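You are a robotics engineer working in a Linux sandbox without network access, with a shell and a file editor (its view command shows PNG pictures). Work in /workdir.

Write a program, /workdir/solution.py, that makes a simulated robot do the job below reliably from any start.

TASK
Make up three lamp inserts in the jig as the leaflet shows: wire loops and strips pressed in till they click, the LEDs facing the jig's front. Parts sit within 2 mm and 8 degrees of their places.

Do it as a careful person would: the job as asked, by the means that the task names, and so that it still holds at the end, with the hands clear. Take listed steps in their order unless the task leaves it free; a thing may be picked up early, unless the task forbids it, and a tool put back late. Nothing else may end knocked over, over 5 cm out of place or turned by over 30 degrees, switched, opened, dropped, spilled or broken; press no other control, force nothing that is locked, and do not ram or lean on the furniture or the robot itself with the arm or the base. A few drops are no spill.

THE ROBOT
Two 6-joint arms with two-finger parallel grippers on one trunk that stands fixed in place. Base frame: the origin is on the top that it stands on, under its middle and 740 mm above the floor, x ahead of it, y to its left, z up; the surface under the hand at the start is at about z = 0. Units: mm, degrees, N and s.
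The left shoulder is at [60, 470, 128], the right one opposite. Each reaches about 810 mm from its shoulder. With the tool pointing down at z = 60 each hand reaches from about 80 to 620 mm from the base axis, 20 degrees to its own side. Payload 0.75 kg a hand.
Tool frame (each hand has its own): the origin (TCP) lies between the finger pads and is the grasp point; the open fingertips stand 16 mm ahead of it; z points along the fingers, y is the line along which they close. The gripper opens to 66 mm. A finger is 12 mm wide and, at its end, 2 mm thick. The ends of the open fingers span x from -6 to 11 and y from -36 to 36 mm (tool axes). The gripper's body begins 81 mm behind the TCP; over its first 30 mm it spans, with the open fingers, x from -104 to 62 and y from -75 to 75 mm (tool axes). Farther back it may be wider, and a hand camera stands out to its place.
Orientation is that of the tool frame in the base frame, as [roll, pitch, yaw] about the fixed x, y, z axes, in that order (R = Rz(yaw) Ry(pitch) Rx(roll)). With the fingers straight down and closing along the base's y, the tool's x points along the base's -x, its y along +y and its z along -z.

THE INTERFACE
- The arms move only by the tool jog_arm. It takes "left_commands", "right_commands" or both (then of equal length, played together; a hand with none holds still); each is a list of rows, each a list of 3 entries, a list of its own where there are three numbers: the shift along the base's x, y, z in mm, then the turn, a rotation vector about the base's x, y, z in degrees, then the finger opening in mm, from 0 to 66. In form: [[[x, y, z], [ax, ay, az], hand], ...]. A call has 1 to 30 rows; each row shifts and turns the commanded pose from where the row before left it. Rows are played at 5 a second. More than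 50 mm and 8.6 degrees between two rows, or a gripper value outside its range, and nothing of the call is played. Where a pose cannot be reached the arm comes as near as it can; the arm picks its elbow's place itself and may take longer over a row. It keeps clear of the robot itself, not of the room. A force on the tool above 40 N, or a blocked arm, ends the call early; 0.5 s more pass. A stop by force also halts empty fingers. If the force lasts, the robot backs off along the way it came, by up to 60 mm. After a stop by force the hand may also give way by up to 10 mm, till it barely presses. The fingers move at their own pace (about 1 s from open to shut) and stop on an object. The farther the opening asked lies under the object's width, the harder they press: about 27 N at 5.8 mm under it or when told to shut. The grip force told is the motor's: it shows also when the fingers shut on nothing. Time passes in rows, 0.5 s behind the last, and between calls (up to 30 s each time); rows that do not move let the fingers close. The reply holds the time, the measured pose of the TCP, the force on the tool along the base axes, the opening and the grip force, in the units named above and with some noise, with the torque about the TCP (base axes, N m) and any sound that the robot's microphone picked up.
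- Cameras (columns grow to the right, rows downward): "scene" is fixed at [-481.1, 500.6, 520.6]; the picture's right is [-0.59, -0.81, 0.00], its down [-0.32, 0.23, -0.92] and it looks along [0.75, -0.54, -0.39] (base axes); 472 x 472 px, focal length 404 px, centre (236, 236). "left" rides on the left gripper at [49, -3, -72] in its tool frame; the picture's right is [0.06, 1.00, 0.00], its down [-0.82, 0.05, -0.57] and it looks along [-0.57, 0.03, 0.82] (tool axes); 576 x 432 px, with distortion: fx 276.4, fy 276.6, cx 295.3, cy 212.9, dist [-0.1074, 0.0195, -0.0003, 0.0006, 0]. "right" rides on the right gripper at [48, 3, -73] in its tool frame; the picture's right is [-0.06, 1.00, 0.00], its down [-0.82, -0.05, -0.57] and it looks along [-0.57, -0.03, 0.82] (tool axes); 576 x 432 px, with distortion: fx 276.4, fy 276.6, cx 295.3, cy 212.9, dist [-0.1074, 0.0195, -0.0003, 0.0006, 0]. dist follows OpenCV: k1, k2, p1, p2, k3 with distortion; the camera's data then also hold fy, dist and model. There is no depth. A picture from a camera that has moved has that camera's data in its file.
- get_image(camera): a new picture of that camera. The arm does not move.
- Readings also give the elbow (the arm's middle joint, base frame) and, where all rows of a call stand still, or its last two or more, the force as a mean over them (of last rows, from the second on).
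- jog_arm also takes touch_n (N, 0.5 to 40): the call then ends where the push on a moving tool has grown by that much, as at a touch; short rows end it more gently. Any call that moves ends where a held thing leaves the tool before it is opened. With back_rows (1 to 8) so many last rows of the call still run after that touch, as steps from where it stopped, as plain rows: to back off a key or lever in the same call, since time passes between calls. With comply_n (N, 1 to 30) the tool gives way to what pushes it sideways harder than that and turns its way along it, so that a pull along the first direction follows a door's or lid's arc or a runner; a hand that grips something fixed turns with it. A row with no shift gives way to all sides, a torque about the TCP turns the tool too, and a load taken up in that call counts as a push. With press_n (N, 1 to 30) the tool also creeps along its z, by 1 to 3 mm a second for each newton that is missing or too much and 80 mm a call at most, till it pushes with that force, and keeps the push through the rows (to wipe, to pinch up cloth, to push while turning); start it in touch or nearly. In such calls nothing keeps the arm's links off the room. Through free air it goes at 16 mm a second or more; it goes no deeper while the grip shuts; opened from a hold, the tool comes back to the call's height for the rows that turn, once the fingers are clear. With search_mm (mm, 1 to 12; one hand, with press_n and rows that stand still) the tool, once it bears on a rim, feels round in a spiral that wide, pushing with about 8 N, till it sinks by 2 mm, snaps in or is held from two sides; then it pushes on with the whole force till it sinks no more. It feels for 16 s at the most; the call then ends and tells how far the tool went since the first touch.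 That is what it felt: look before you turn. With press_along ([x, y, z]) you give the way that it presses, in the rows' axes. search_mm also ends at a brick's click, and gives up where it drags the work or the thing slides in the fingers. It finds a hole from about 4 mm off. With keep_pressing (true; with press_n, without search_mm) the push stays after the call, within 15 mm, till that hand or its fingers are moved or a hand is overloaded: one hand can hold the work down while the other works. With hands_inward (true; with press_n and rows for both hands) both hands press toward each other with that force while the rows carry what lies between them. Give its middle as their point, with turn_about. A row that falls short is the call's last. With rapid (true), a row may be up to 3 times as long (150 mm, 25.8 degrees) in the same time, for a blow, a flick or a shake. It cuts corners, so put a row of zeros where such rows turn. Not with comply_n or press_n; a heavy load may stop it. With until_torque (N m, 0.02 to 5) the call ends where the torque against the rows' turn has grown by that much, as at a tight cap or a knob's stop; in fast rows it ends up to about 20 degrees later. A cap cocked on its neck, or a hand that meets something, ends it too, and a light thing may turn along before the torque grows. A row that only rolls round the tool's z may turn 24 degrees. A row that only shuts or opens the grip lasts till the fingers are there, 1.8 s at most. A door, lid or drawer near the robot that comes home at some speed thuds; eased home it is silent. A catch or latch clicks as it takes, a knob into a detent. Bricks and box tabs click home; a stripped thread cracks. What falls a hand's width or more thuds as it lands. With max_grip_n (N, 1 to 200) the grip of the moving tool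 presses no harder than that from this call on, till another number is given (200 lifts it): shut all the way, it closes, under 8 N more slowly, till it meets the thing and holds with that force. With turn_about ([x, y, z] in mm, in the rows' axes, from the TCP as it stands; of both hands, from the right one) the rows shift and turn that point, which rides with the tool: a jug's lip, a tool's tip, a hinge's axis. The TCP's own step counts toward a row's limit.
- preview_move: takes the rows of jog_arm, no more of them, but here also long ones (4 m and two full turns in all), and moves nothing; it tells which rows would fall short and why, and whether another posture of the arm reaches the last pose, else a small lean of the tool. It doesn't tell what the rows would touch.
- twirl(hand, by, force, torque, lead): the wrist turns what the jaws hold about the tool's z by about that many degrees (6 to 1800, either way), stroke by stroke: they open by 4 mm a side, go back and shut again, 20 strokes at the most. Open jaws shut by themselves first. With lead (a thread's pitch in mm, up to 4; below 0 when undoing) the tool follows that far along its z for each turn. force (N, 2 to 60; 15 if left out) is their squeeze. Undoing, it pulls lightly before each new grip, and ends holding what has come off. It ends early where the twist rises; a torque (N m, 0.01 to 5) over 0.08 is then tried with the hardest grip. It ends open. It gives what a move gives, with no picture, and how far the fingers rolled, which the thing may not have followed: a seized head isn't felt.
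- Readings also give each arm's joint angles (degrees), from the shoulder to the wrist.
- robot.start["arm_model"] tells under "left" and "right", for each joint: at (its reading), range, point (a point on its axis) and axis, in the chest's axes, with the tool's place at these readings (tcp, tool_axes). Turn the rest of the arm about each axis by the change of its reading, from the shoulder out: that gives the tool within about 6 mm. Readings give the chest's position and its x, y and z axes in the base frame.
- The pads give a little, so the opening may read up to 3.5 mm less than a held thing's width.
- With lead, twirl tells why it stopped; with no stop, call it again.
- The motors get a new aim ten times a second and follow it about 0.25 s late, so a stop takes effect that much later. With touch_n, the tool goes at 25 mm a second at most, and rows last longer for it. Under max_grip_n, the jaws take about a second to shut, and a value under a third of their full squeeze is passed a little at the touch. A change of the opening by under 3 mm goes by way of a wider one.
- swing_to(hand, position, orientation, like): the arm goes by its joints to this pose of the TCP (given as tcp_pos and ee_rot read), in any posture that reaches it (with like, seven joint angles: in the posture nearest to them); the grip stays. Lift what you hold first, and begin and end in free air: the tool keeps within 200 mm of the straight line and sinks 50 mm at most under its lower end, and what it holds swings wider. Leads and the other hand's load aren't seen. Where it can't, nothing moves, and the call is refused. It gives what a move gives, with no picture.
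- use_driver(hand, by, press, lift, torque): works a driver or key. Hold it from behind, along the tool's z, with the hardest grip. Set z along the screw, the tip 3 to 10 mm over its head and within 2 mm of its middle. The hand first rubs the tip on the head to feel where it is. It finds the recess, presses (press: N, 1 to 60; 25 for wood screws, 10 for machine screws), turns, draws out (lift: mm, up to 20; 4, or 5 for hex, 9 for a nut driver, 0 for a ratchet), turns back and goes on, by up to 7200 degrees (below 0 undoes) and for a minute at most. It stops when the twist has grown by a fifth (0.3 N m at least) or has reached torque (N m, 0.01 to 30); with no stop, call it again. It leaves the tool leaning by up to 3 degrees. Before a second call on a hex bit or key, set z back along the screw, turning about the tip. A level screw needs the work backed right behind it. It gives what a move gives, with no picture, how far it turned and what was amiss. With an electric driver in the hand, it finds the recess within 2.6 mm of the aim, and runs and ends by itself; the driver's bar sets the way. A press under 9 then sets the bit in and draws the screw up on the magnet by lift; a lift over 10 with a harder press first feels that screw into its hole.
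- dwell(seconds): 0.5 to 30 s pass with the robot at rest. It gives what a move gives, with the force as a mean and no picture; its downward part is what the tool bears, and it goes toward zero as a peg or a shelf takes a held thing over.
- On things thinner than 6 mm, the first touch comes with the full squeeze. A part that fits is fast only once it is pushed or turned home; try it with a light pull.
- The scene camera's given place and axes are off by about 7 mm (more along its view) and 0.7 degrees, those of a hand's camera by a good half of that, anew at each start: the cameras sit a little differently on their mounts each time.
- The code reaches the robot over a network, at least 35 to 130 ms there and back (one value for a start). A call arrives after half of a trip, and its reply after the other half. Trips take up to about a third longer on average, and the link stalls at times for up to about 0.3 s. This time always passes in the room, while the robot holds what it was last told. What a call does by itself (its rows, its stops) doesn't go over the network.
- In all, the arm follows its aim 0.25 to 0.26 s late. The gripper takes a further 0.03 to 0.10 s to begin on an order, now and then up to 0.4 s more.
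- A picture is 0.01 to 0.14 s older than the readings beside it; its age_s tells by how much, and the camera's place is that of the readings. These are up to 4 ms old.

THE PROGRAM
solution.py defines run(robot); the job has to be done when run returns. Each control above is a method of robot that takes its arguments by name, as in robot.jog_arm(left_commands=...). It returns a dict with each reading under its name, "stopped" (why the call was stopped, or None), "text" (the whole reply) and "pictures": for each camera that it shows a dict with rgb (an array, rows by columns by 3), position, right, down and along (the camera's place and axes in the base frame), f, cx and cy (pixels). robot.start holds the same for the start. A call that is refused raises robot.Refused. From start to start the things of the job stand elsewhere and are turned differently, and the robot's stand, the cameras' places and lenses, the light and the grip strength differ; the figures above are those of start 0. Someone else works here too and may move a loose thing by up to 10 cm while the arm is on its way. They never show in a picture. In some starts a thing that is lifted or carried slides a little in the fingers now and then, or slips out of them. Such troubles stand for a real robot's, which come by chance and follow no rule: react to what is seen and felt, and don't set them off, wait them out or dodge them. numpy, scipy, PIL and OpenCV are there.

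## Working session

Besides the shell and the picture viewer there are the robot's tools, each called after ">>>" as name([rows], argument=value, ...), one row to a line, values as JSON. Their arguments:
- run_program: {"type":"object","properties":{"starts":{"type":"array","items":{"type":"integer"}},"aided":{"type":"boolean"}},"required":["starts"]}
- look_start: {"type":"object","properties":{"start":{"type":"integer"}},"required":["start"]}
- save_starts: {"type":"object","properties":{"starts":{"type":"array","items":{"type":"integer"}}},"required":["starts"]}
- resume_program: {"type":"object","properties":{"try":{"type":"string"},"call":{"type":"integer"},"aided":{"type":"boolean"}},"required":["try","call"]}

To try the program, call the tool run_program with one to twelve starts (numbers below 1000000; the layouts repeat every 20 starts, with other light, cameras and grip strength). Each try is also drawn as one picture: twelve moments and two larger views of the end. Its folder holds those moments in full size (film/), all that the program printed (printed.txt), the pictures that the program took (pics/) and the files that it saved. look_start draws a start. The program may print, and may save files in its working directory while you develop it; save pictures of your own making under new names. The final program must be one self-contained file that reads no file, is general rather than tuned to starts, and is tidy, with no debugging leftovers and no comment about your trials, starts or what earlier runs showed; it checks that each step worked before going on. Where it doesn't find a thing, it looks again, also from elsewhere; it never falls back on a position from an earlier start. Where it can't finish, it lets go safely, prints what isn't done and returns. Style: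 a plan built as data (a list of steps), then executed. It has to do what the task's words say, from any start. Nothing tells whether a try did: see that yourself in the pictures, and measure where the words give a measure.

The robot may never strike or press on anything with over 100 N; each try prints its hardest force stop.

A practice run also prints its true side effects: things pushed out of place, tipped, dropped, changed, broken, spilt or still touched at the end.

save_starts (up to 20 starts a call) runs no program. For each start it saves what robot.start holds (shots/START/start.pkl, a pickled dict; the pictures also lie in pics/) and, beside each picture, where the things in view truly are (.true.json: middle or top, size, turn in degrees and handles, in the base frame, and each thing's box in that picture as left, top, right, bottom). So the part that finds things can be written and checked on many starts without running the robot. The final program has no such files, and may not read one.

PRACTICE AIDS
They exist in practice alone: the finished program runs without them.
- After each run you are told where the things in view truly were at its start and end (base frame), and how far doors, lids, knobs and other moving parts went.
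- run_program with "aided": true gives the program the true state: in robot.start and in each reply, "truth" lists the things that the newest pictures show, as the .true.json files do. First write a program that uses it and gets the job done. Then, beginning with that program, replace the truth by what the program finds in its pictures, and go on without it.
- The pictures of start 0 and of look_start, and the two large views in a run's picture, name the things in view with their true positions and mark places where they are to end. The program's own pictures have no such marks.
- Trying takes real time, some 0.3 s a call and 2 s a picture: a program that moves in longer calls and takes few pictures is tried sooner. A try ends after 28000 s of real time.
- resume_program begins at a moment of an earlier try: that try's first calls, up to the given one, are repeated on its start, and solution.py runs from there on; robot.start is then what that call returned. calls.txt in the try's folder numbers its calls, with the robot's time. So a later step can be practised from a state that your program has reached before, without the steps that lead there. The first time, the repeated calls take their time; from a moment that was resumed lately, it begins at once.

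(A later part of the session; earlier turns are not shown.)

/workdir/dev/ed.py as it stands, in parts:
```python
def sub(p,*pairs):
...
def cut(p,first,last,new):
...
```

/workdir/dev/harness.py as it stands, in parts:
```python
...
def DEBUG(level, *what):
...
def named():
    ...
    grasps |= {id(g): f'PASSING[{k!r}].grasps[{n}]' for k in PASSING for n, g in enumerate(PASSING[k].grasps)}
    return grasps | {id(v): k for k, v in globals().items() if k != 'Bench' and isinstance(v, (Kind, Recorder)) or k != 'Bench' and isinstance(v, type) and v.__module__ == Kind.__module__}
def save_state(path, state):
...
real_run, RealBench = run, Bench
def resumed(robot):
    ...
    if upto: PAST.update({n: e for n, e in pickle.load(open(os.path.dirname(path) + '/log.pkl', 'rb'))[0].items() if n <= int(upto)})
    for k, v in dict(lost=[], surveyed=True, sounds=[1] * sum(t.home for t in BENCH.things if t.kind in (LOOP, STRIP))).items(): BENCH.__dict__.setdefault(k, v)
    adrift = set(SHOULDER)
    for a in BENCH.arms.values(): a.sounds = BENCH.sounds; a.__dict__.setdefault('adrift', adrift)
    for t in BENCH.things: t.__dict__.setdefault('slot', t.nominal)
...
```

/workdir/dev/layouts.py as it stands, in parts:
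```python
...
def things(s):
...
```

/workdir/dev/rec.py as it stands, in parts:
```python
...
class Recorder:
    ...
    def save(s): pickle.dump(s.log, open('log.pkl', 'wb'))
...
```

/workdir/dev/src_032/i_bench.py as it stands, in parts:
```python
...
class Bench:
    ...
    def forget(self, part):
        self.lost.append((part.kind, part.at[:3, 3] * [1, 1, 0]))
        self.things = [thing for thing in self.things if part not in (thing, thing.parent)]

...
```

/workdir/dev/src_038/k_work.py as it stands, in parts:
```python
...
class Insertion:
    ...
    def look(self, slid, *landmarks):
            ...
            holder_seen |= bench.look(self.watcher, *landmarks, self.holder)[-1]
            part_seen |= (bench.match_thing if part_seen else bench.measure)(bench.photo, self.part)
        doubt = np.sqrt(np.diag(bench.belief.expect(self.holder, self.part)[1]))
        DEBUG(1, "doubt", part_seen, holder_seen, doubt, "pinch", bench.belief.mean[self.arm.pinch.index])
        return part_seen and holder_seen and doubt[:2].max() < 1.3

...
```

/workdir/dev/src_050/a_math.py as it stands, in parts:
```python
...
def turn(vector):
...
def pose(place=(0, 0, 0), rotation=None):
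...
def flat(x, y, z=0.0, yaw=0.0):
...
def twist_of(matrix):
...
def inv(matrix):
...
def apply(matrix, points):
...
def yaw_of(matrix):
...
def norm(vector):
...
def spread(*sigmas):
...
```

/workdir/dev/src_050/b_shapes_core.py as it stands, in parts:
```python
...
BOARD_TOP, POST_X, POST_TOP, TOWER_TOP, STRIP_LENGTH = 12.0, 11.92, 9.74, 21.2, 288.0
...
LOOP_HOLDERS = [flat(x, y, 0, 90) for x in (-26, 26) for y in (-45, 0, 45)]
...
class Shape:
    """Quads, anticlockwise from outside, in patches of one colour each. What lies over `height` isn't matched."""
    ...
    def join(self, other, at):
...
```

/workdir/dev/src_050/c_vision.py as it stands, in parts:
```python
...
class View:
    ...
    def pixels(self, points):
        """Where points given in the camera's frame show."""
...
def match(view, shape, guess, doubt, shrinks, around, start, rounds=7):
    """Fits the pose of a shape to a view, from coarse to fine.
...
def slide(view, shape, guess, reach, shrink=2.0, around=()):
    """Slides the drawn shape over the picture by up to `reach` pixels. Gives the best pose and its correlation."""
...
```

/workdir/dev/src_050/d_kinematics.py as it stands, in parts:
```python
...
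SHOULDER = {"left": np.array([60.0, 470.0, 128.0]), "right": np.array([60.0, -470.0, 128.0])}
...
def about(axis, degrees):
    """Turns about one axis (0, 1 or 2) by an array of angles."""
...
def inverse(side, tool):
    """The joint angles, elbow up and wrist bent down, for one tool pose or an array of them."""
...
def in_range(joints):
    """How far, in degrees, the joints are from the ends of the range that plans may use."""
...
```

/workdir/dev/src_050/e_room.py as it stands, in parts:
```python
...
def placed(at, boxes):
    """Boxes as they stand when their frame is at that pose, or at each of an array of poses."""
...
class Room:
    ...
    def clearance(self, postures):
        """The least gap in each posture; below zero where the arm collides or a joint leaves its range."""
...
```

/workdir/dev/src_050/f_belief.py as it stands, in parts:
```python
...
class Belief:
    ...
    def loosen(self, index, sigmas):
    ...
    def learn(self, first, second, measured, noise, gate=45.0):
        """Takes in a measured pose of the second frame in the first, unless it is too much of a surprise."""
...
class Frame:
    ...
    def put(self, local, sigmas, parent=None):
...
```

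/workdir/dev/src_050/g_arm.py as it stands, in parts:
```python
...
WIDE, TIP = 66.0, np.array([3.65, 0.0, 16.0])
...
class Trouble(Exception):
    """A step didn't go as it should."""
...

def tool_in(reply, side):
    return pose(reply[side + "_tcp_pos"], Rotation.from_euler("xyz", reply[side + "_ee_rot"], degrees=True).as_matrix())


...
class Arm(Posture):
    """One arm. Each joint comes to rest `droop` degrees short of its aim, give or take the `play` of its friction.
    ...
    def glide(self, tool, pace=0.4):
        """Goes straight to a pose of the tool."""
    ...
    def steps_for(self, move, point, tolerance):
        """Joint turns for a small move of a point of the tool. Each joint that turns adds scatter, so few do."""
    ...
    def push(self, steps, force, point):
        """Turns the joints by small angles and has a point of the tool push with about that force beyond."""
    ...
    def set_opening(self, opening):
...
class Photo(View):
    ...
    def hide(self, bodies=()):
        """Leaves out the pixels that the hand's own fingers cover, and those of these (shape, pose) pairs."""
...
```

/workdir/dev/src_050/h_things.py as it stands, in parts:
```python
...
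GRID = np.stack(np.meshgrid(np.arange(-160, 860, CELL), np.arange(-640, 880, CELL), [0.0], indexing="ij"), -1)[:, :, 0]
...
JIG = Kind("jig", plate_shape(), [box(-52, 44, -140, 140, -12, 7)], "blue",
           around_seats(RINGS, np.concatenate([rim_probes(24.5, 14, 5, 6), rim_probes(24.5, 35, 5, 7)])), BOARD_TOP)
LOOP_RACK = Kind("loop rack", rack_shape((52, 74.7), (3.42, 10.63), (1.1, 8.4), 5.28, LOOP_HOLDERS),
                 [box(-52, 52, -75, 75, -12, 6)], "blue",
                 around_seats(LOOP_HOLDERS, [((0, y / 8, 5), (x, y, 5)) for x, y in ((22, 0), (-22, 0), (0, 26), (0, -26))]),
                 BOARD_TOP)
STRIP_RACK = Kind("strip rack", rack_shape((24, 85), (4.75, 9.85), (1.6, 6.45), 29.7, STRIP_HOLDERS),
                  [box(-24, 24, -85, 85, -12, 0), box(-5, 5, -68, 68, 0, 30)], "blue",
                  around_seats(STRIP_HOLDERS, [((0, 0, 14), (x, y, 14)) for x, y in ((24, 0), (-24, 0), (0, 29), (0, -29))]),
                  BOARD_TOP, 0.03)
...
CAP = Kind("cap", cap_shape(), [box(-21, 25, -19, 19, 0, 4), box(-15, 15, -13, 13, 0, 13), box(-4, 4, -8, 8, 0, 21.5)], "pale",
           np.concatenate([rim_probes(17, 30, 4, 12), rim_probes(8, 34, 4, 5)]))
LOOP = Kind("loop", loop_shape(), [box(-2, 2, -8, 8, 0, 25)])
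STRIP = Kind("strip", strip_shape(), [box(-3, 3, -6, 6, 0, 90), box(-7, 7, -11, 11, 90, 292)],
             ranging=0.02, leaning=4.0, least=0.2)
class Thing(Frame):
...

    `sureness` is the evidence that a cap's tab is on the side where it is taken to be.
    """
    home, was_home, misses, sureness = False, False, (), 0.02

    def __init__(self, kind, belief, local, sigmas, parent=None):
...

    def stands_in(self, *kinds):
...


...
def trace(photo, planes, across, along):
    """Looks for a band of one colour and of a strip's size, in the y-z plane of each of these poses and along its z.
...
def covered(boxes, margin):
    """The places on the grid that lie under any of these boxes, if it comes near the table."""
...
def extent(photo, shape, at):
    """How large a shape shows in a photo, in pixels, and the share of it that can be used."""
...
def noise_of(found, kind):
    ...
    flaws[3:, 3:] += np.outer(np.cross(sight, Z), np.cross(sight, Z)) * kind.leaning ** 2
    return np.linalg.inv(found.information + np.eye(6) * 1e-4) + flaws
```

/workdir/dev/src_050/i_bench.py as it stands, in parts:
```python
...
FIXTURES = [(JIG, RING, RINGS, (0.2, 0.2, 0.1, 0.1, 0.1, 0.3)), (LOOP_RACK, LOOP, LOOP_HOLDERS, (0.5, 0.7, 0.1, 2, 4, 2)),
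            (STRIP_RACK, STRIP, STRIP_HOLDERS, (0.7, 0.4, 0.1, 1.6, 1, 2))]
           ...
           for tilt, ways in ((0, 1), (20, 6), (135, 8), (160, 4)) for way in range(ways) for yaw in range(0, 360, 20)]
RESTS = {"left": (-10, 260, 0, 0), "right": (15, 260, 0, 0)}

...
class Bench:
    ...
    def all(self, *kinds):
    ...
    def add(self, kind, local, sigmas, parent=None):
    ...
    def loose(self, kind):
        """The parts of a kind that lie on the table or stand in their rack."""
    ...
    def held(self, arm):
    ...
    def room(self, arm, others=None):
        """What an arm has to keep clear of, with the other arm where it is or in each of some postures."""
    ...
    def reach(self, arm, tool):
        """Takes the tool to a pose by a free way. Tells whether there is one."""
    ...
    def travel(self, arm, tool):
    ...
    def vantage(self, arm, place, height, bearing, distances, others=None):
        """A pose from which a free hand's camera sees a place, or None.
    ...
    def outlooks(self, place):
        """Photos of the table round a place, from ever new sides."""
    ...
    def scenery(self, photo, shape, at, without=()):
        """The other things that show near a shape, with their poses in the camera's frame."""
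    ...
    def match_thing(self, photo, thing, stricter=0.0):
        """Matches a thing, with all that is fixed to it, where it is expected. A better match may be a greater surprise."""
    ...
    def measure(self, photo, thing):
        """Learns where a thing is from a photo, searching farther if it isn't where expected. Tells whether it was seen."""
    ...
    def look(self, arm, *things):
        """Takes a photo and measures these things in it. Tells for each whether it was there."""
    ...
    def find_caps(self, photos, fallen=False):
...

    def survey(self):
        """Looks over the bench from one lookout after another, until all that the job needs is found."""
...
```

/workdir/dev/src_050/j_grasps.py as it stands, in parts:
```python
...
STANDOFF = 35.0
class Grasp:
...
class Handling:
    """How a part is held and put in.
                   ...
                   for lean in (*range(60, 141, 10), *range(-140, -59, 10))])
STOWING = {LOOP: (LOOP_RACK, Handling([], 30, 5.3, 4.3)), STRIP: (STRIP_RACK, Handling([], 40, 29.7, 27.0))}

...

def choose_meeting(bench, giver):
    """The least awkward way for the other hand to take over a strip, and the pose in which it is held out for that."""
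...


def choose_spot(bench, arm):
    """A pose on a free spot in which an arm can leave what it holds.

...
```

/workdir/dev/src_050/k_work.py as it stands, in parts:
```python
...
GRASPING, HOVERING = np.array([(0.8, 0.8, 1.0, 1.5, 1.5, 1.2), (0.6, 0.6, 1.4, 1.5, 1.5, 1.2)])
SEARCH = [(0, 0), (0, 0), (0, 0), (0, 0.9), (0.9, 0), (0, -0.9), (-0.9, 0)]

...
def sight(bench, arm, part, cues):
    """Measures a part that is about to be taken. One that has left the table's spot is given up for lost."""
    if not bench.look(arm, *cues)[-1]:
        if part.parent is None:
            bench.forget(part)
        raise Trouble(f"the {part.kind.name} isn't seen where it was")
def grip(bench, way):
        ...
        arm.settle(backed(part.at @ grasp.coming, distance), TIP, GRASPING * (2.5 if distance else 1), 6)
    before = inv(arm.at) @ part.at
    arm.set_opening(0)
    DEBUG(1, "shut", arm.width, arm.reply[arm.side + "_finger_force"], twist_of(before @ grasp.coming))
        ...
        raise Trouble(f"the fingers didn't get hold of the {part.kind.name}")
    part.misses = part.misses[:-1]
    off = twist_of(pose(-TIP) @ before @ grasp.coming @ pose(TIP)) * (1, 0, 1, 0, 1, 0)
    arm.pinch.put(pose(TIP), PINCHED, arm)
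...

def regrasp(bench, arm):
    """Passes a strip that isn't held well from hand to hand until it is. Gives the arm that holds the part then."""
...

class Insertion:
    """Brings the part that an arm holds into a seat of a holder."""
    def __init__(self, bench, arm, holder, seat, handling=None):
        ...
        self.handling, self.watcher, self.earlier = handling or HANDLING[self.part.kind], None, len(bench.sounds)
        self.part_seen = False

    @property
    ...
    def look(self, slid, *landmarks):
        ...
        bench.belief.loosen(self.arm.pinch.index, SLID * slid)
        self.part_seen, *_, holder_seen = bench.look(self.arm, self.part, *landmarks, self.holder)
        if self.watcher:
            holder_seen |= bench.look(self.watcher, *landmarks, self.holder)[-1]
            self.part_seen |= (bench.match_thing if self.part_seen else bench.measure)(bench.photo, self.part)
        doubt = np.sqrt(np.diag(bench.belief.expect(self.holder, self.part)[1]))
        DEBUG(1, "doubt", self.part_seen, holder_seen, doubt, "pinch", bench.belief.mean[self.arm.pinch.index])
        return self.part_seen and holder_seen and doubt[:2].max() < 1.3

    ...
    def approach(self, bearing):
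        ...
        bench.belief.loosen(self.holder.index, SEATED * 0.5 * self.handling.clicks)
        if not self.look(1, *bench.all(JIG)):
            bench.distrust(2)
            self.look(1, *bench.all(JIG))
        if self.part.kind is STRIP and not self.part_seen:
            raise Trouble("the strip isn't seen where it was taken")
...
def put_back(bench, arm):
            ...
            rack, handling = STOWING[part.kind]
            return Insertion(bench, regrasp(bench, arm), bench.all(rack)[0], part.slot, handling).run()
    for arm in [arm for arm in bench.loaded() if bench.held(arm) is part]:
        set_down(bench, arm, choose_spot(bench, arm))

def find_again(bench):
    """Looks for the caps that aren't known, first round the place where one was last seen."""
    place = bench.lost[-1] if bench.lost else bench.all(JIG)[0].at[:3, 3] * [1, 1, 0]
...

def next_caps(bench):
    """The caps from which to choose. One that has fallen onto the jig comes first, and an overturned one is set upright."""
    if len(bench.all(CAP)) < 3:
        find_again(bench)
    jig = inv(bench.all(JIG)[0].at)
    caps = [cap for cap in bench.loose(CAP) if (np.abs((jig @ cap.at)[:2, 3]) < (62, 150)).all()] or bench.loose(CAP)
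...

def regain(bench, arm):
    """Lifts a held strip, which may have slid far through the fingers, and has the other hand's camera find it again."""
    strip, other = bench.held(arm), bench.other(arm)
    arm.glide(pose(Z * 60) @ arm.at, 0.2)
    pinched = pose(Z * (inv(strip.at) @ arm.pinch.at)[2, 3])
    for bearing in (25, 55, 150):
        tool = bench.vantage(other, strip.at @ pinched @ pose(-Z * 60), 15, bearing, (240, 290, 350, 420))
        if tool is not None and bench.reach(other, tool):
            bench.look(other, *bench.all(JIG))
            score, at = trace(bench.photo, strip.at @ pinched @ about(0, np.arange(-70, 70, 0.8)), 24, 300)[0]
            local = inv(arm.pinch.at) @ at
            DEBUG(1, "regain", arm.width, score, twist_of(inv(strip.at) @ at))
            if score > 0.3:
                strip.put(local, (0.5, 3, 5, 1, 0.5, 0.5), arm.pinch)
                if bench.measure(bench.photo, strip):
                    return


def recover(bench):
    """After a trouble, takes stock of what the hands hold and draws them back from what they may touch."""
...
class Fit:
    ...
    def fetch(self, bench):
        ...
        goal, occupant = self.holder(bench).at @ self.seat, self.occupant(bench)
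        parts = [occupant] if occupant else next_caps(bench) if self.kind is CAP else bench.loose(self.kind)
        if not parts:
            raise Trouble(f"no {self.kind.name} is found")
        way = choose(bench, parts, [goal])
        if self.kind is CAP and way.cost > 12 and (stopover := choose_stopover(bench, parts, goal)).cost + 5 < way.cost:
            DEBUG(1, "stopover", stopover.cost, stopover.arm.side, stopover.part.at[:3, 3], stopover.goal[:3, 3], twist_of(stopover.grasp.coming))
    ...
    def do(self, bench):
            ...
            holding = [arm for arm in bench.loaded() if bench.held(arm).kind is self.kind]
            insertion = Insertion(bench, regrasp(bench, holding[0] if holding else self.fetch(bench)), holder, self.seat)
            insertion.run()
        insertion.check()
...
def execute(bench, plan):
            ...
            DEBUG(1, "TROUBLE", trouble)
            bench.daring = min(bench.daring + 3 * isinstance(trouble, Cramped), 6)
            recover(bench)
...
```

View /workdir/view/a.png

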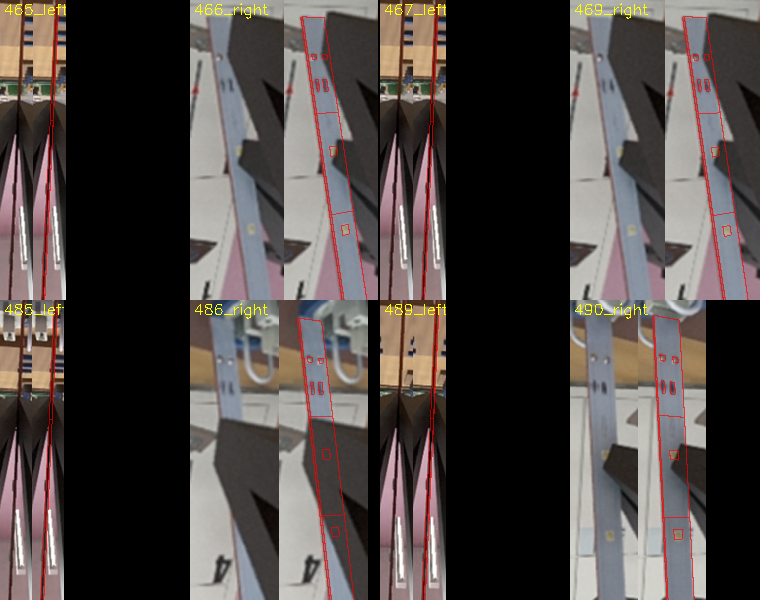

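```bash
cd /workdir; cat > dev/t200b.py <<'E'
exec(open('/workdir/dev/t200.py').read().split('ims=[]')[0])
from PIL import Image
va=load('465_left'); S=va.read@m[3]
ims=[]
for n in ('477_right','479_right','481_right'):
    v=mask(load(n),m2); v.at=v.read
    # strip about 25 mm over its first pose, and 60 mm along -y
    best=None
    for dx in (-6,0,6):
        P=pose((dx,-60,20))@S@pose(Z*48)
        F=trace(v,P@about(0,np.arange(-30,30,0.8)),60,300)
        print(n,dx,round(F[0][0],2),twist_of(inv(P)@F[0][1]))
        if dx==0: best=F[0]
    im=(np.square(v.image).clip(0,1)*255).astype(np.uint8).copy()
    p=v.pixels(apply(inv(v.at)@best[1],[(0,-8,0),(0,8,0),(0,8,288),(0,-8,288)])).astype(np.int32)
    cv2.polylines(im,[p],True,(0,255,0),1); ims.append(cv2.resize(im,None,fx=.65,fy=.65,interpolation=cv2.INTER_AREA))
Image.fromarray(np.hstack(ims)).save('/workdir/view/a.png')
E
python3 dev/t200b.py; grep -h "regain\|TROUBLE\|SLIDE\|meeting\|== \|width" runs/049_*/notes.txt | cut -c1-150 | head -70
```

```text
477_right -6 0.61 [  0.    -4.83 -76.72  -9.2    0.    -0.  ]
477_right 0 0.62 [  0.    -9.01 -79.08  -9.2    0.    -0.  ]
477_right 6 0.64 [  0.   -14.85 -84.2  -10.     0.    -0.  ]
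479_right -6 0.71 [  0.   -11.12 -66.62 -11.6    0.    -0.  ]
479_right 0 0.68 [  0.   -18.8  -68.05 -12.4    0.    -0.  ]
479_right 6 0.72 [  0.   -24.33 -69.91 -12.4    0.    -0.  ]
481_right -6 0.95 [  0.   -51.92 -13.69 -10.     0.    -0.  ]
481_right 0 0.95 [  0.   -46.61 -26.81 -10.     0.    -0.  ]
481_right 6 0.96 [  0.   -40.79 -36.98 -10.     0.    -0.  ]
[280] == 10 strip in the right ring wall 0
[294] SLIDE from [319.54  65.49 158.61]
[295] width 0.40
[296] TROUBLE the left arm was stopped: stopped in row 5 (left hand): the force on the tool passed its limit at 40 N (the readings are from after the 
[301] regain 0.40 0.30 [   0.    -32.79 -113.38   -8.4     0.     -0.  ]
[301] == 10 strip in the right ring wall 51
[301] meeting 0.46 right [250.   0.  70.] 180.00 [ -0.     0.93  -0.36   0.09  10.49 163.44]
[318] meeting 0.44 left [250.   0.  70.] 180.00 [-0.   -0.86 -0.51  0.   -2.84 37.63]
[388] == 11 strip in the middle ring wall 216
[402] SLIDE from [318.73 156.33  57.93]
[403] width 0.40
[411] TROUBLE something is in the left hand's way
[414] regain 0.40 0.53 [  0.   -58.93 -30.75 -34.8    0.    -0.  ]
[415] == 11 strip in the middle ring wall 262
[415] meeting 0.65 right [150.  70. 150.] 150.00 [ 0.    1.    0.08  0.01  6.31 98.16]
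[426] meeting 0.46 left [150.  70. 150.] 150.00 [-0.   -0.86 -0.5  -0.   -2.09 37.55]
[433] TROUBLE the strip isn't seen where it was
[437] regain 0.40 0.08 [  0.    -7.12  25.14 -49.2   -0.     0.  ]
[439] regain 0.40 0.25 [   0.   -217.5  -166.92  -46.      0.      0.  ]
[441] regain 0.40 0.19 [   0.     68.29 -137.8    16.4    -0.      0.  ]
[441] meeting 0.58 left [250.  70. 150.] 135.00 [-0.   -0.86 -0.5   0.   -2.09 37.55]
[614] TROUBLE something is in the left hand's way
[617] regain 0.40 0.24 [  0.   -40.96 -25.84 -16.4   -0.    -0.  ]
[619] regain 0.40 0.26 [ -0.   -38.38 -27.17 -14.    -0.     0.  ]
[619] == 11 strip in the middle ring wall 560
[764] TROUBLE the strip doesn't go in
[767] regain 0.40 0.51 [  0.   -60.3   -9.43 -34.8    0.    -0.  ]
[769] regain 0.40 0.19 [ -0.    27.35 -83.09   4.4    0.    -0.  ]
[771] regain 0.40 0.06 [-0.   44.64 37.04 41.2   0.    0.  ]
[772] == 11 strip in the middle ring wall 875
[772] meeting 0.67 right [150.  70. 150.] 150.00 [ 0.    1.    0.08 -0.    9.59 95.78]
[780] TROUBLE the strip isn't seen where it was
[783] regain 0.40 0.31 [-0.    2.16 12.37  6.    0.    0.  ]
[796] TROUBLE the strip isn't seen where it was
[796] == 12 strip in the left ring wall 932
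[813] SLIDE from [318.71 247.86 105.19]
[814] width 0.40
[815] TROUBLE the left arm was stopped: stopped in row 3 (left hand): the force on the tool passed its limit at 40 N (the readings are from after the 
[820] regain 0.40 0.25 [ -0.   -25.21 -86.76  -8.4    0.     0.  ]
[822] regain 0.40 0.37 [  0.   -25.72 -83.57 -10.8    0.     0.  ]
[822] == 12 strip in the left ring wall 975
[822] meeting 0.61 right [150.  70. 150.] 150.00 [  0.     0.95  -0.33  -0.1    1.47 141.74]
[835] meeting 0.47 left [150.  70. 150.] 150.00 [-0.   -0.86 -0.51  0.   -3.36 38.24]
[958] TROUBLE the strip doesn't go in
[961] regain 0.40 0.12 [  0.   -17.84 -39.98  -8.4    0.     0.  ]
[963] regain 0.40 0.11 [ 0.    2.63 78.42 65.2  -0.   -0.  ]
[965] regain 0.40 0.46 [  0.    -0.3  -24.98 -10.8    0.     0.  ]
[1119] TROUBLE the strip isn't seen where it was
[1119] == 12 strip in the left ring wall 1509
[1119] TROUBLE no strip is found
[1119] == 12 strip in the left ring wall 1509
[1119] TROUBLE no strip is found
```

View /workdir/view/a.png

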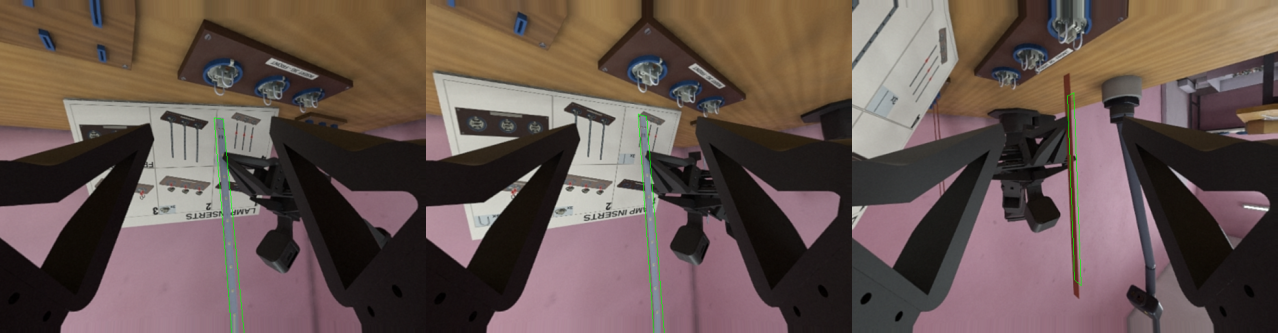

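```bash
cd /workdir; cat dev/ed.py; cat dev/drop.py; grep -n "noise_of\|likely_poses\|\.lost\|forget(" src/*.py dev/harness.py | cut -c1-150; cat dev/index.py; ls runs/038_start137/*.pkl | tr '\n' ' '
```

```text
def sub(p,*pairs):
    s=open(p).read()
    for a,b in pairs:
        assert s.count(a)==1,(p,a,s.count(a))
        s=s.replace(a,b)
    open(p,'w').write(s)
def cut(p,first,last,new):
    s=open(p).read(); a=s.index(first); b=s.index(last,a) if last else len(s)
    open(p,'w').write(s[:a]+new+s[b:])
def experiment(robot):
    chance = np.random.default_rng(int(abs(robot.start['left_tcp_pos'][0] * 1000 + robot.start['right_tcp_pos'][1] * 77)))
    send, state = Arm.send, dict(drops=0, step=None)
    def dropping(self, aims):
        held = BENCH.held(self) if 'BENCH' in globals() else None
        done = sum(c.home for c in BENCH.all(CAP)) if held else 0
        if held and held.kind is CAP and len(aims) > 9 and state['drops'] <= done:
            state['drops'] += 1
            k = int(len(aims) * chance.uniform(*SPAN))
            send(self, aims[:max(k, 1)])
            DEBUG(0, 'DROP from', held.at[:3, 3], 'tilt', np.degrees(np.arccos(held.at[2, 2])), 'jig', BENCH.all(JIG)[0].at[:2, 3])
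            for o in (self.grasp.width + 14, 0):
                self.opening = o
                with contextlib.suppress(Trouble): send(self, [self.aim])
            raise Trouble('dropped for practice')
        send(self, aims)
    Arm.send = dropping
    real_run(robot)
SPAN = (0.25, 1.0)
LAST = 4
Fit.tries = 8
src/h_things.py:181:def noise_of(found, kind):
src/i_bench.py:40:        self.things, self.photos, self.lost, self.surveyed, self.daring = [], [], [], False, 0
src/i_bench.py:58:    def forget(self, part):
src/i_bench.py:59:        self.lost.append(part.at[:3, 3] * [1, 1, 0])
src/i_bench.py:155:        sides = np.degrees(np.arctan2(toward[1], toward[0])) + np.array([0, 100, -100, 180]) + 70 * max(len(self.lost) - 1, 0)
src/i_bench.py:195:        good = clear and self.belief.learn(photo, thing, found.at, noise_of(found, thing.kind), gate)
src/i_bench.py:269:        self.belief.learn(photo, fixture, found.at, noise_of(found, kind))
src/i_bench.py:274:                    self.belief.learn(other, fixture, found.at, noise_of(found, kind))
src/i_bench.py:298:        guesses, around = self.likely_poses(photo, near, [flat(0, 0, 0, yaw) for yaw in range(0, 360, 15)], 9, 40)
src/i_bench.py:305:        guesses, around = self.likely_poses(photo, near + sight * 14 / sight[2], TUMBLED, 16, 32)
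src/i_bench.py:310:    def likely_poses(self, photo, near, poses, reach, pixels):
src/i_bench.py:331:                    self.belief.learn(photo, cap, found.at, noise_of(found, CAP))
src/k_work.py:22:            bench.forget(part)
src/k_work.py:323:    place = bench.lost[-1] if bench.lost else bench.all(JIG)[0].at[:3, 3] * [1, 1, 0]
src/k_work.py:373:            bench.forget(part)
dev/harness.py:17:        what = ('  see', thing.kind.name, good, round(found.score, 2), 'inn', twist_of(inv(guess) @ found.at), 'prior', np.sqrt(np.d
"""index.py RUN STATE: lists the calls to resume from"""
exec(open('/workdir/dev/lib.py').read())
import re
out={}
for d in sorted(glob.glob(f'/workdir/runs/{sys.argv[1]}*')):
    m=re.search(rf'\[(\d+)\] == {sys.argv[2]} ',open(d+'/notes.txt').read())
    if m:
        c=int(m.group(1)); L,_=pickle.load(open(d+'/log.pkl','rb')); r=L[c][2]
        out[d+f'/state{sys.argv[2]}.pkl']=np.array(list(r['pictures'].values())[0]['position'])
        print(d[14:],c,end='; ')
pickle.dump(out,open('/workdir/dev/index.pkl','wb'))
runs/038_start137/log.pkl runs/038_start137/state1.pkl runs/038_start137/state10.pkl runs/038_start137/state11.pkl runs/038_start137/state12.pkl runs/038_start137/state2.pkl runs/038_start137/state3.pkl runs/038_start137/state4.pkl runs/038_start137/state5.pkl runs/038_start137/state6.pkl runs/038_start137/state7.pkl runs/038_start137/state8.pkl runs/038_start137/state9.pkl 
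```

```bash
cd /workdir; cat > /tmp/e.py <<'E'
import sys; sys.path.insert(0,'dev')
from ed import *
sub('src/h_things.py',
('''def noise_of(found, kind):
    """The covariance of a match, with what the model's flaws add."""
''','''def noise_of(photo, found, kind):
    """The covariance of a match, with what the model's flaws add. Only its foot, seen from the face, tells a strip's height."""
'''),
('''    return np.linalg.inv(found.information + np.eye(6) * 1e-4) + flaws''',
'''    if kind is STRIP and (abs(sight[0]) < 0.3 or extent(photo, Shape(0).join(kind.shape, np.eye(4)), found.at)[1] < 0.5):
        flaws[2, 2] += 30 ** 2
    return np.linalg.inv(found.information + np.eye(6) * 1e-4) + flaws'''),
('''    `sureness` is the evidence that a cap's tab is on the side where it is taken to be.
    """
    home, was_home, misses, sureness = False, False, (), 0.02
''','''    `sureness` is the evidence that a cap's tab is on the side where it is taken to be, and `traced` tells that a strip
    has been sought anew since it was gripped.
    """
    home, was_home, misses, sureness, traced = False, False, (), 0.02, False
'''))
sub('src/i_bench.py',
('noise_of(found, thing.kind), gate','noise_of(photo, found, thing.kind), gate'),
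('learn(photo, fixture, found.at, noise_of(found, kind))','learn(photo, fixture, found.at, noise_of(photo, found, kind))'),
('learn(other, fixture, found.at, noise_of(found, kind))','learn(other, fixture, found.at, noise_of(other, found, kind))'),
('noise_of(found, CAP)','noise_of(photo, found, CAP)'),
('''        self.lost.append(part.at[:3, 3] * [1, 1, 0])
''','''        self.lost.append((part.kind, part.at[:3, 3] * [1, 1, 0]))
'''),
('''RESTS = {''','''# the ways in which a loop lies flat, and how it may stand in its rack after a slip
FLAT, ASKEW = [flat(0, 0, 0.95, yaw) @ about(1, 90) @ pose(-12 * Z) for yaw in range(0, 360, 15)], (2, 2, 2, 6, 10, 10)
RESTS = {'''),
('''    def survey(self):''','''    def find_in_rack(self, photo, kind):
        """Adds a part that has stayed in its rack, or fallen back into it. Tells whether there is one."""
        rack, seats = next((self.all(rack)[0], seats) for rack, parts, seats, _ in FIXTURES if parts is kind)
        vacant = [seat for seat in seats if not any(np.allclose(part.slot, seat) for part in self.all(kind))]
        for seat in vacant if self.measure(photo, rack) else ():
            if self.match_thing(photo, self.add(kind, seat, ASKEW, rack), 0.25):
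                return True
            self.things.pop()
        return False

    def find_lying_loop(self, photo, place):
        """Adds a loop that lies flat near a place, on the table or on a fixture's board."""
        boards = covered(np.concatenate([placed(each.at, each.kind.boxes) for each in self.all(JIG, LOOP_RACK, STRIP_RACK)]), 0)
        camera, slid = inv(photo.at), []
        photo.hide([(part.kind.shape, part.at) for part in self.all(CAP, LOOP)])
        for x, y in itertools.product(range(-150, 151, 50), repeat=2):
            there = camera @ pose(place + (x, y, 6))
            if extent(photo, LOOP.shape, there)[1] > 0:
                slid += [slide(photo, LOOP.shape, there @ each, 28 * photo.f / there[2, 3], 1.0) for each in FLAT]
        tried = []
        for at, _ in sorted(slid, key=lambda each: -each[1])[:12]:
            middle = apply(photo.at @ at, 12 * Z)
            on_board = boards.flat[np.linalg.norm(GRID - middle * [1, 1, 0], axis=-1).argmin()]
            sight = photo.at[:3, 3] - middle
            at = camera @ pose(sight * (0.95 + BOARD_TOP * on_board - middle[2]) / sight[2]) @ photo.at @ at
            around = self.scenery(photo, LOOP.shape, at)
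            tried.append((match(photo, LOOP.shape, at, spread(2, 2, 2, 8, 3, 3), (1.0,), around, at), at))
        if tried:
            found, at = max(tried, key=lambda each: each[0].gain)
            DEBUG(1, "lying", found.score, found.gain, (photo.at @ found.at)[:3, 3], (photo.at @ found.at)[:3, 2])
            if min(found.score, found.gain) > 0.55:
                loop = self.add(LOOP, photo.at @ at, (2, 10, 10, 8, 3, 3))
                loop.slot = next(seat for seat in LOOP_HOLDERS if not any(np.allclose(each.slot, seat) for each in self.all(LOOP)))
                self.belief.learn(photo, loop, found.at, noise_of(photo, found, LOOP))

    def survey(self):'''))
sub('dev/harness.py',('noise_of(found, thing.kind)','noise_of(photo, found, thing.kind)'),
("    return grasps | {","    grasps |= {id(g): f'BY_LEGS.grasps[{n}]' for n, g in enumerate(BY_LEGS.grasps)}\n    return grasps | {"),
("    adrift = set(SHOULDER)\n","    adrift = set(SHOULDER); BENCH.lost = [e for e in BENCH.lost if isinstance(e, tuple)]\n"))
sub('src/j_grasps.py',
('''STOWING = {''','''# a loop that lies flat is held from leg to leg, with the fingers' ends on the ground
BY_LEGS = Handling([Grasp(yaw, lean, turn(Z * yaw) @ (-np.sign(lean) * 1.5, 0, 10), 16.0, 0)
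                    for yaw in (0, 180) for lean in (90, -90)])
STOWING = {'''))
cut('src/j_grasps.py','def choose_meeting','def choose_spot','''def choose_meeting(bench, giver, goal):
    """The least awkward way for the other hand to take over a part that is bound for a goal, and where it is held out."""
    part, taker = bench.held(giver), bench.other(giver)
    handling, ways = PASSING[taker.side] if part.kind is STRIP else HANDLING[LOOP], [Way(np.inf, taker, part, None, part.at)]
    onward = handling.costs + (0 if part.kind is STRIP else effort(bench, taker, handling, goal))
    places = np.array([flat(*place) for place in itertools.product((150, 200, 250), (-70, 0, 70), (70, 150), range(0, 360, 15))])
    postures = inverse(giver.side, places @ inv(part.at) @ giver.at)
    ease = np.minimum(bench.room(giver, []).clearance(postures), 2 * in_range(postures))
    for place, posture, each in zip(places[ease > 16], postures[ease > 16], ease[ease > 16]):
        tools = np.array([backed(place @ grasp.tool, STANDOFF) for grasp in handling.grasps])
        roomy = bench.room(taker, posture).clearance(inverse(taker.side, tools)) > 12
        if roomy.any():
            cost = effort(bench, taker, handling, place, part) + onward + np.where(roomy, (30 - each) / 5, np.inf)
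            cost += norm(posture - giver.joints) / 200
            ways.append(Way(cost.min(), taker, part, handling.grasps[cost.argmin()], place))
    return min(ways, key=lambda way: way.cost)


''')
sub('src/k_work.py',
('''    """Measures a part that is about to be taken. One that has left the table's spot is given up for lost."""
    if not bench.look(arm, *cues)[-1]:
        if part.parent is None:
''','''    """Measures a part that is about to be taken. One that has left its spot or its rack is taken for lost."""
    if not bench.look(arm, *cues)[-1]:
        if part.parent is None or part.stands_in(LOOP_RACK, STRIP_RACK) and len(part.misses) > 2:
'''),
('''    before = inv(arm.at) @ part.at
    arm.set_opening(0)''','''    for _ in range(2 * (grasp in BY_LEGS.grasps)):
        arm.push(arm.steps_for(np.r_[-2 * Z, 0, 0, 0], TIP, GRASPING), -3 * Z, TIP)
        DEBUG(1, "touch", apply(inv(part.at) @ arm.at, TIP), arm.reply[arm.side + "_ft_force"])
    before = inv(arm.at) @ part.at
    arm.set_opening(0)'''),
('''    part.misses = part.misses[:-1]
''','''    part.misses, part.traced = part.misses[:-1], False
'''),
('''        self.part_seen = False
''',''),
('''        self.part_seen, *_, holder_seen =''','''        part_seen, *_, holder_seen ='''),
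('''            self.part_seen |= (bench.match_thing if self.part_seen else''','''            part_seen |= (bench.match_thing if part_seen else'''),
('''"doubt", self.part_seen''','''"doubt", part_seen'''),
('''        return self.part_seen and''','''        return part_seen and'''),
('''            self.look(1, *bench.all(JIG))
        if self.part.kind is STRIP and not self.part_seen:
            raise Trouble("the strip isn't seen where it was taken")
''','''            if not self.look(1, *bench.all(JIG)) and self.part.kind is STRIP and not self.part.traced:
                raise Trouble("the strip isn't seen well in the hand")
'''),
('''            return Insertion(bench, regrasp(bench, arm), bench.all(rack)[0], part.slot, handling).run()
''','''            rack = bench.all(rack)[0]
            return Insertion(bench, regrasp(bench, arm, rack.at @ part.slot), rack, part.slot, handling).run()
'''),
('''        find_again(bench)
''','''        find_again(bench, CAP)
'''),
('''        parts = [occupant] if occupant else next_caps(bench) if self.kind is CAP else bench.loose(self.kind)
        if not parts:
            raise Trouble(f"no {self.kind.name} is found")
        way = choose(bench, parts, [goal])
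''','''        if len(bench.all(self.kind)) < COUNTS[self.kind] and not occupant:
            find_again(bench, self.kind)
        parts = [occupant] if occupant else next_caps(bench) if self.kind is CAP else bench.loose(self.kind)
        if not parts:
            raise Trouble(f"no {self.kind.name} is found")
        lying = [part for part in parts if part.kind is LOOP and part.at[2, 2] < 0.5]
        way = choose(bench, lying, [lying[0].at], handling=BY_LEGS) if lying else choose(bench, parts, [goal])
'''),
('''    if len(bench.all(CAP)) < 3:
        find_again(bench, CAP)
''',''),
('''            insertion = Insertion(bench, regrasp(bench, holding[0] if holding else self.fetch(bench)), holder, self.seat)
''','''            arm = regrasp(bench, holding[0] if holding else self.fetch(bench), holder.at @ self.seat)
            insertion = Insertion(bench, arm, holder, self.seat)
'''),
('''SEARCH = [''','''COUNTS = {CAP: 3, LOOP: 6, STRIP: 3}
SEARCH = ['''))
cut('src/k_work.py','def regrasp','class Insertion','''def held_well(arm, part):
    """A loop isn't put in by its legs, and a strip only by the left hand, held low down and from the side."""
    pinch = inv(part.at) @ arm.pinch.at
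    if part.kind is STRIP:
        return arm.side == "left" and pinch[2, 3] < 90 and 0 < -pinch[2, 2] < 0.7 < pinch[1, 2]
    return arm.grasp not in BY_LEGS.grasps


def regrasp(bench, arm, goal):
    """Passes a part from hand to hand until it is held well for its goal. Gives the arm that holds it then."""
    part = bench.held(arm)
    for _ in range(0 if held_well(arm, part) else 1 + (part.kind is STRIP and arm.side == "left")):
        way = choose_meeting(bench, arm, goal)
        DEBUG(1, "meeting", way.cost, way.arm.side, way.goal[:3, 3], yaw_of(way.goal), (inv(part.at) @ arm.pinch.at)[:3, 2:].T.ravel())
        bench.travel(arm, way.goal @ inv(part.at) @ arm.at)
        grip(bench, way)
        bench.belief.loosen(part.index, np.multiply((0, 2, 6, 2, 0, 0), part.kind is STRIP))
        arm.set_opening(arm.grasp.opening)
        arm.glide(backed(arm.at, STANDOFF), 0.2)
        arm = way.arm
    return arm


''')
cut('src/k_work.py','def find_again','def next_caps','''def find_again(bench, kind):
    """Looks for the parts of a kind that aren't known, first round the place where one was last seen."""
    place = [bench.all(JIG)[0].at[:3, 3] * [1, 1, 0], *(place for each, place in bench.lost if each is kind)][-1]
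    for photo in bench.outlooks(place):
        if kind is CAP:
            bench.find_caps([photo], fallen=True)
        elif not bench.find_in_rack(photo, kind) and kind is LOOP:
            bench.find_lying_loop(photo, place)
        if len(bench.all(kind)) == COUNTS[kind]:
            return


''')
cut('src/k_work.py','def regain','def recover','''def regain(bench, arm):
    """Lifts a held strip, which may have slid far through the fingers, and has the other hand's camera find it again."""
    strip, other = bench.held(arm), bench.other(arm)
    strip.traced, other.opening, before = True, WIDE, (strip.nominal, strip.index)
    arm.glide(pose(Z * 60) @ arm.at, 0.2)
    for bearing in (25, 55, 150):
        pinched = strip.at @ pose(Z * (inv(strip.at) @ arm.pinch.at)[2, 3])
        tool = bench.vantage(other, pinched @ pose(-Z * 60), 15, bearing, (240, 290, 350, 420))
        if tool is not None and bench.reach(other, tool):
            bench.look(other, *bench.all(JIG))
            score, at = trace(bench.photo, pinched @ about(0, np.arange(-70, 70, 0.8)), 24, 300)[0]
            DEBUG(1, "regain", arm.width, score, twist_of(inv(strip.at) @ at))
            strip.put(inv(arm.pinch.at) @ at, (0.5, 3, 6, 1, 0.5, 0.5), arm.pinch)
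            if score > 0.24 and bench.measure(bench.photo, strip):
                return
            strip.nominal, strip.index = before


''')
E
python3 /tmp/e.py && dev/final.sh && grep -n "pinched" src/k_work.py
```

```text
unused local votes total
unused local ready bench
2268 lines False
362:        pinched = strip.at @ pose(Z * (inv(strip.at) @ arm.pinch.at)[2, 3])
363:        tool = bench.vantage(other, pinched @ pose(-Z * 60), 15, bearing, (240, 290, 350, 420))
366:            score, at = trace(bench.photo, pinched @ about(0, np.arange(-70, 70, 0.8)), 24, 300)[0]
```

```bash
cd /workdir; cat > /tmp/e.py <<'E'
import sys; sys.path.insert(0,'dev')
from ed import *
sub('src/g_arm.py',('''def tool_in(''','''class Missing(Trouble):
    """A search for a part has been in vain."""


def tool_in('''))
sub('src/k_work.py',('raise Trouble(f"no {self.kind.name} is found")','raise Missing(f"no {self.kind.name} is found")'),
('''            bench.daring = min(''','''            tries[step] = max(tries[step] - 2 * isinstance(trouble, Missing), 0)
            bench.daring = min('''))
sub('src/i_bench.py',('''        self.things, self.photos, self.lost, self.surveyed, self.daring = [], [], [], False, 0
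''','''        self.things, self.photos, self.lost, self.surveyed, self.daring, self.searches = [], [], [], False, 0, 0
'''),(''' + 70 * max(len(self.lost) - 1, 0)
''',''' + 70 * self.searches
        self.searches += 1
'''))
sub('dev/harness.py',("dict(lost=[], ","dict(lost=[], searches=0, "))
E
python3 /tmp/e.py; cat > dev/drop2.py <<'E'
def experiment(robot):
    chance = np.random.default_rng(int(abs(robot.start['left_tcp_pos'][0] * 1000 + robot.start['right_tcp_pos'][1] * 77)))
    send, state = Arm.send, dict(drops=0, step=None)
    def dropping(self, aims):
        held = BENCH.held(self) if 'BENCH' in globals() else None
        done = sum(c.home for c in BENCH.all(LOOP)) if held else 0
        if held and held.kind is LOOP and len(aims) > 7 and state['drops'] <= done:
            state['drops'] += 1
            k = int(len(aims) * chance.uniform(*SPAN))
            send(self, aims[:max(k, 1)])
            DEBUG(0, 'DROP from', held.at[:3, 3], 'jig', BENCH.all(JIG)[0].at[:2, 3], 'rack', BENCH.all(LOOP_RACK)[0].at[:2, 3])
            for o in (self.grasp.width + 14, 0):
                self.opening = o
                with contextlib.suppress(Trouble): send(self, [self.aim])
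            raise Trouble('dropped for practice')
        send(self, aims)
    Arm.send = dropping
    real_run(robot)
SPAN = (0.1, 1.0)
LAST = 6
Fit.tries = 4
E
python3 dev/index.py 038 4; dev/exp.sh drop2.py 0 auto
```

```text
038_start137 96; 038_start140 94; 038_start141 160; 038_start143 91; 038_start144 96; 038_start145 98; 038_start146 147; 038_start147 90; 038_start148 94; 038_start150 100; 038_start151 106; 038_start153 91; 
```

>>> resume_program(try="038_start137", call=96)

```text
start 137: the program ran to its end; ended at 266 s after 72 calls; force stops 0; side effects: none; picture: runs/052_start137/film.png
truly, at the start (base frame, mm): switch cap middle [195.0, 293.0, 11.0], turned -56.0 degrees; switch cap middle [130.0, 75.0, 11.0], turned 155.0 degrees; switch cap middle [96.0, 341.0, 11.0], turned -10.0 degrees; wire loop middle [239.0, -179.0, 24.0], turned -90.0 degrees; wire loop middle [239.0, -224.0, 24.0], turned -90.0 degrees; light strip middle [367.0, 398.0, 156.0], turned 180.0 degrees; wire loop middle [239.0, -269.0, 24.0], turned -90.0 degrees; wire loop middle [291.0, -179.0, 24.0], turned -90.0 degrees; light strip middle [367.0, 340.0, 156.0], turned 180.0 degrees; wire loop middle [291.0, -224.0, 24.0], turned -90.0 degrees; wire loop middle [291.0, -271.0, 24.0], turned -90.0 degrees; light strip middle [367.0, 282.0, 156.0], turned 180.0 degrees; insert leaflet middle [467.0, 17.0, 133.0], turned -95.0 degrees; led stick middle [357.0, -482.0, 44.0], turned -90.0 degrees; battery middle [313.0, -482.0, 35.0], turned -90.0 degrees; white knob middle [220.0, -460.0, 8.0], turned -90.0 degrees
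truly, at the end (base frame, mm): switch cap middle [267.0, -40.0, 23.0], turned 180.0 degrees; switch cap middle [266.0, 140.0, 23.0], turned 179.0 degrees; switch cap middle [267.0, 50.0, 23.0], turned 179.0 degrees; wire loop middle [257.0, 141.0, 28.0], turned 0.0 degrees; light strip middle [367.0, 398.0, 156.0], turned 180.0 degrees; wire loop middle [239.0, -269.0, 24.0], turned -90.0 degrees; wire loop middle [291.0, -179.0, 24.0], turned -90.0 degrees; light strip middle [367.0, 340.0, 156.0], turned 180.0 degrees; wire loop middle [291.0, -271.0, 24.0], turned -90.0 degrees; light strip middle [367.0, 282.0, 156.0], turned 180.0 degrees; insert leaflet middle [467.0, 17.0, 133.0], turned -95.0 degrees
/workdir/runs/038_start137/state4.pkl
[105] DROP from [ 241.58 -162.23   78.04] jig [264.15  50.11] rack [ 261.36 -223.74]
back loop in the left ring: dropped for practice
back loop in the left ring: the fingers didn't get hold of the loop
back loop in the left ring: the loop isn't seen where it was
back loop in the left ring: the loop isn't seen where it was
calls 168 pics 17 wall 172 cpu 22
```

>>> resume_program(try="038_start143", call=91)

```text
start 143: the program ran to its end; ended at 348 s after 107 calls; force stops 0; side effects: none; picture: runs/053_start143/film.png
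truly, at the start (base frame, mm): switch cap middle [165.0, 75.0, 11.0], turned -120.0 degrees; switch cap middle [156.0, 170.0, 11.0], turned 171.0 degrees; switch cap middle [182.0, 258.0, 11.0], turned -70.0 degrees; wire loop middle [239.0, -229.0, 24.0], turned -90.0 degrees; wire loop middle [239.0, -274.0, 24.0], turned -90.0 degrees; light strip middle [367.0, 348.0, 156.0], turned 180.0 degrees; wire loop middle [239.0, -319.0, 24.0], turned -90.0 degrees; wire loop middle [291.0, -229.0, 24.0], turned -90.0 degrees; light strip middle [367.0, 290.0, 156.0], turned 180.0 degrees; wire loop middle [291.0, -274.0, 24.0], turned -90.0 degrees; wire loop middle [291.0, -321.0, 24.0], turned -90.0 degrees; light strip middle [367.0, 232.0, 156.0], turned 180.0 degrees; led stick middle [357.0, -532.0, 44.0], turned -90.0 degrees; battery middle [313.0, -532.0, 35.0], turned -90.0 degrees; white knob middle [220.0, -510.0, 8.0], turned -90.0 degrees; insert leaflet middle [462.0, -135.0, 133.0], turned -82.0 degrees
truly, at the end (base frame, mm): switch cap middle [267.0, -90.0, 23.0], turned -179.0 degrees; switch cap middle [267.0, 0.0, 23.0], turned -180.0 degrees; switch cap middle [267.0, 90.0, 23.0], turned 180.0 degrees; wire loop middle [258.0, 90.0, 28.0], turned 1.0 degrees; wire loop middle [238.0, -270.0, 18.0], turned 90.0 degrees; light strip middle [367.0, 348.0, 156.0], turned 180.0 degrees; wire loop middle [282.0, 90.0, 28.0], turned -1.0 degrees; wire loop middle [291.0, -229.0, 24.0], turned -90.0 degrees; light strip middle [367.0, 290.0, 156.0], turned 180.0 degrees; wire loop middle [291.0, -274.0, 24.0], turned -90.0 degrees; wire loop middle [291.0, -321.0, 24.0], turned -90.0 degrees; light strip middle [367.0, 232.0, 156.0], turned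 180.0 degrees; insert leaflet middle [462.0, -135.0, 133.0], turned -82.0 degrees
/workdir/runs/038_start143/state4.pkl
[100] DROP from [ 246.13 -299.5    64.18] jig [268.71   1.11] rack [ 265.46 -273.67]
back loop in the left ring: dropped for practice
back loop in the left ring: the loop isn't seen where it was
back loop in the left ring: the loop isn't seen where it was
[160] DROP from [ 237.65 -275.44   42.06] jig [268.46   0.89] rack [ 264.99 -274.01]
front loop in the left ring: dropped for practice
calls 198 pics 28 wall 275 cpu 44
```

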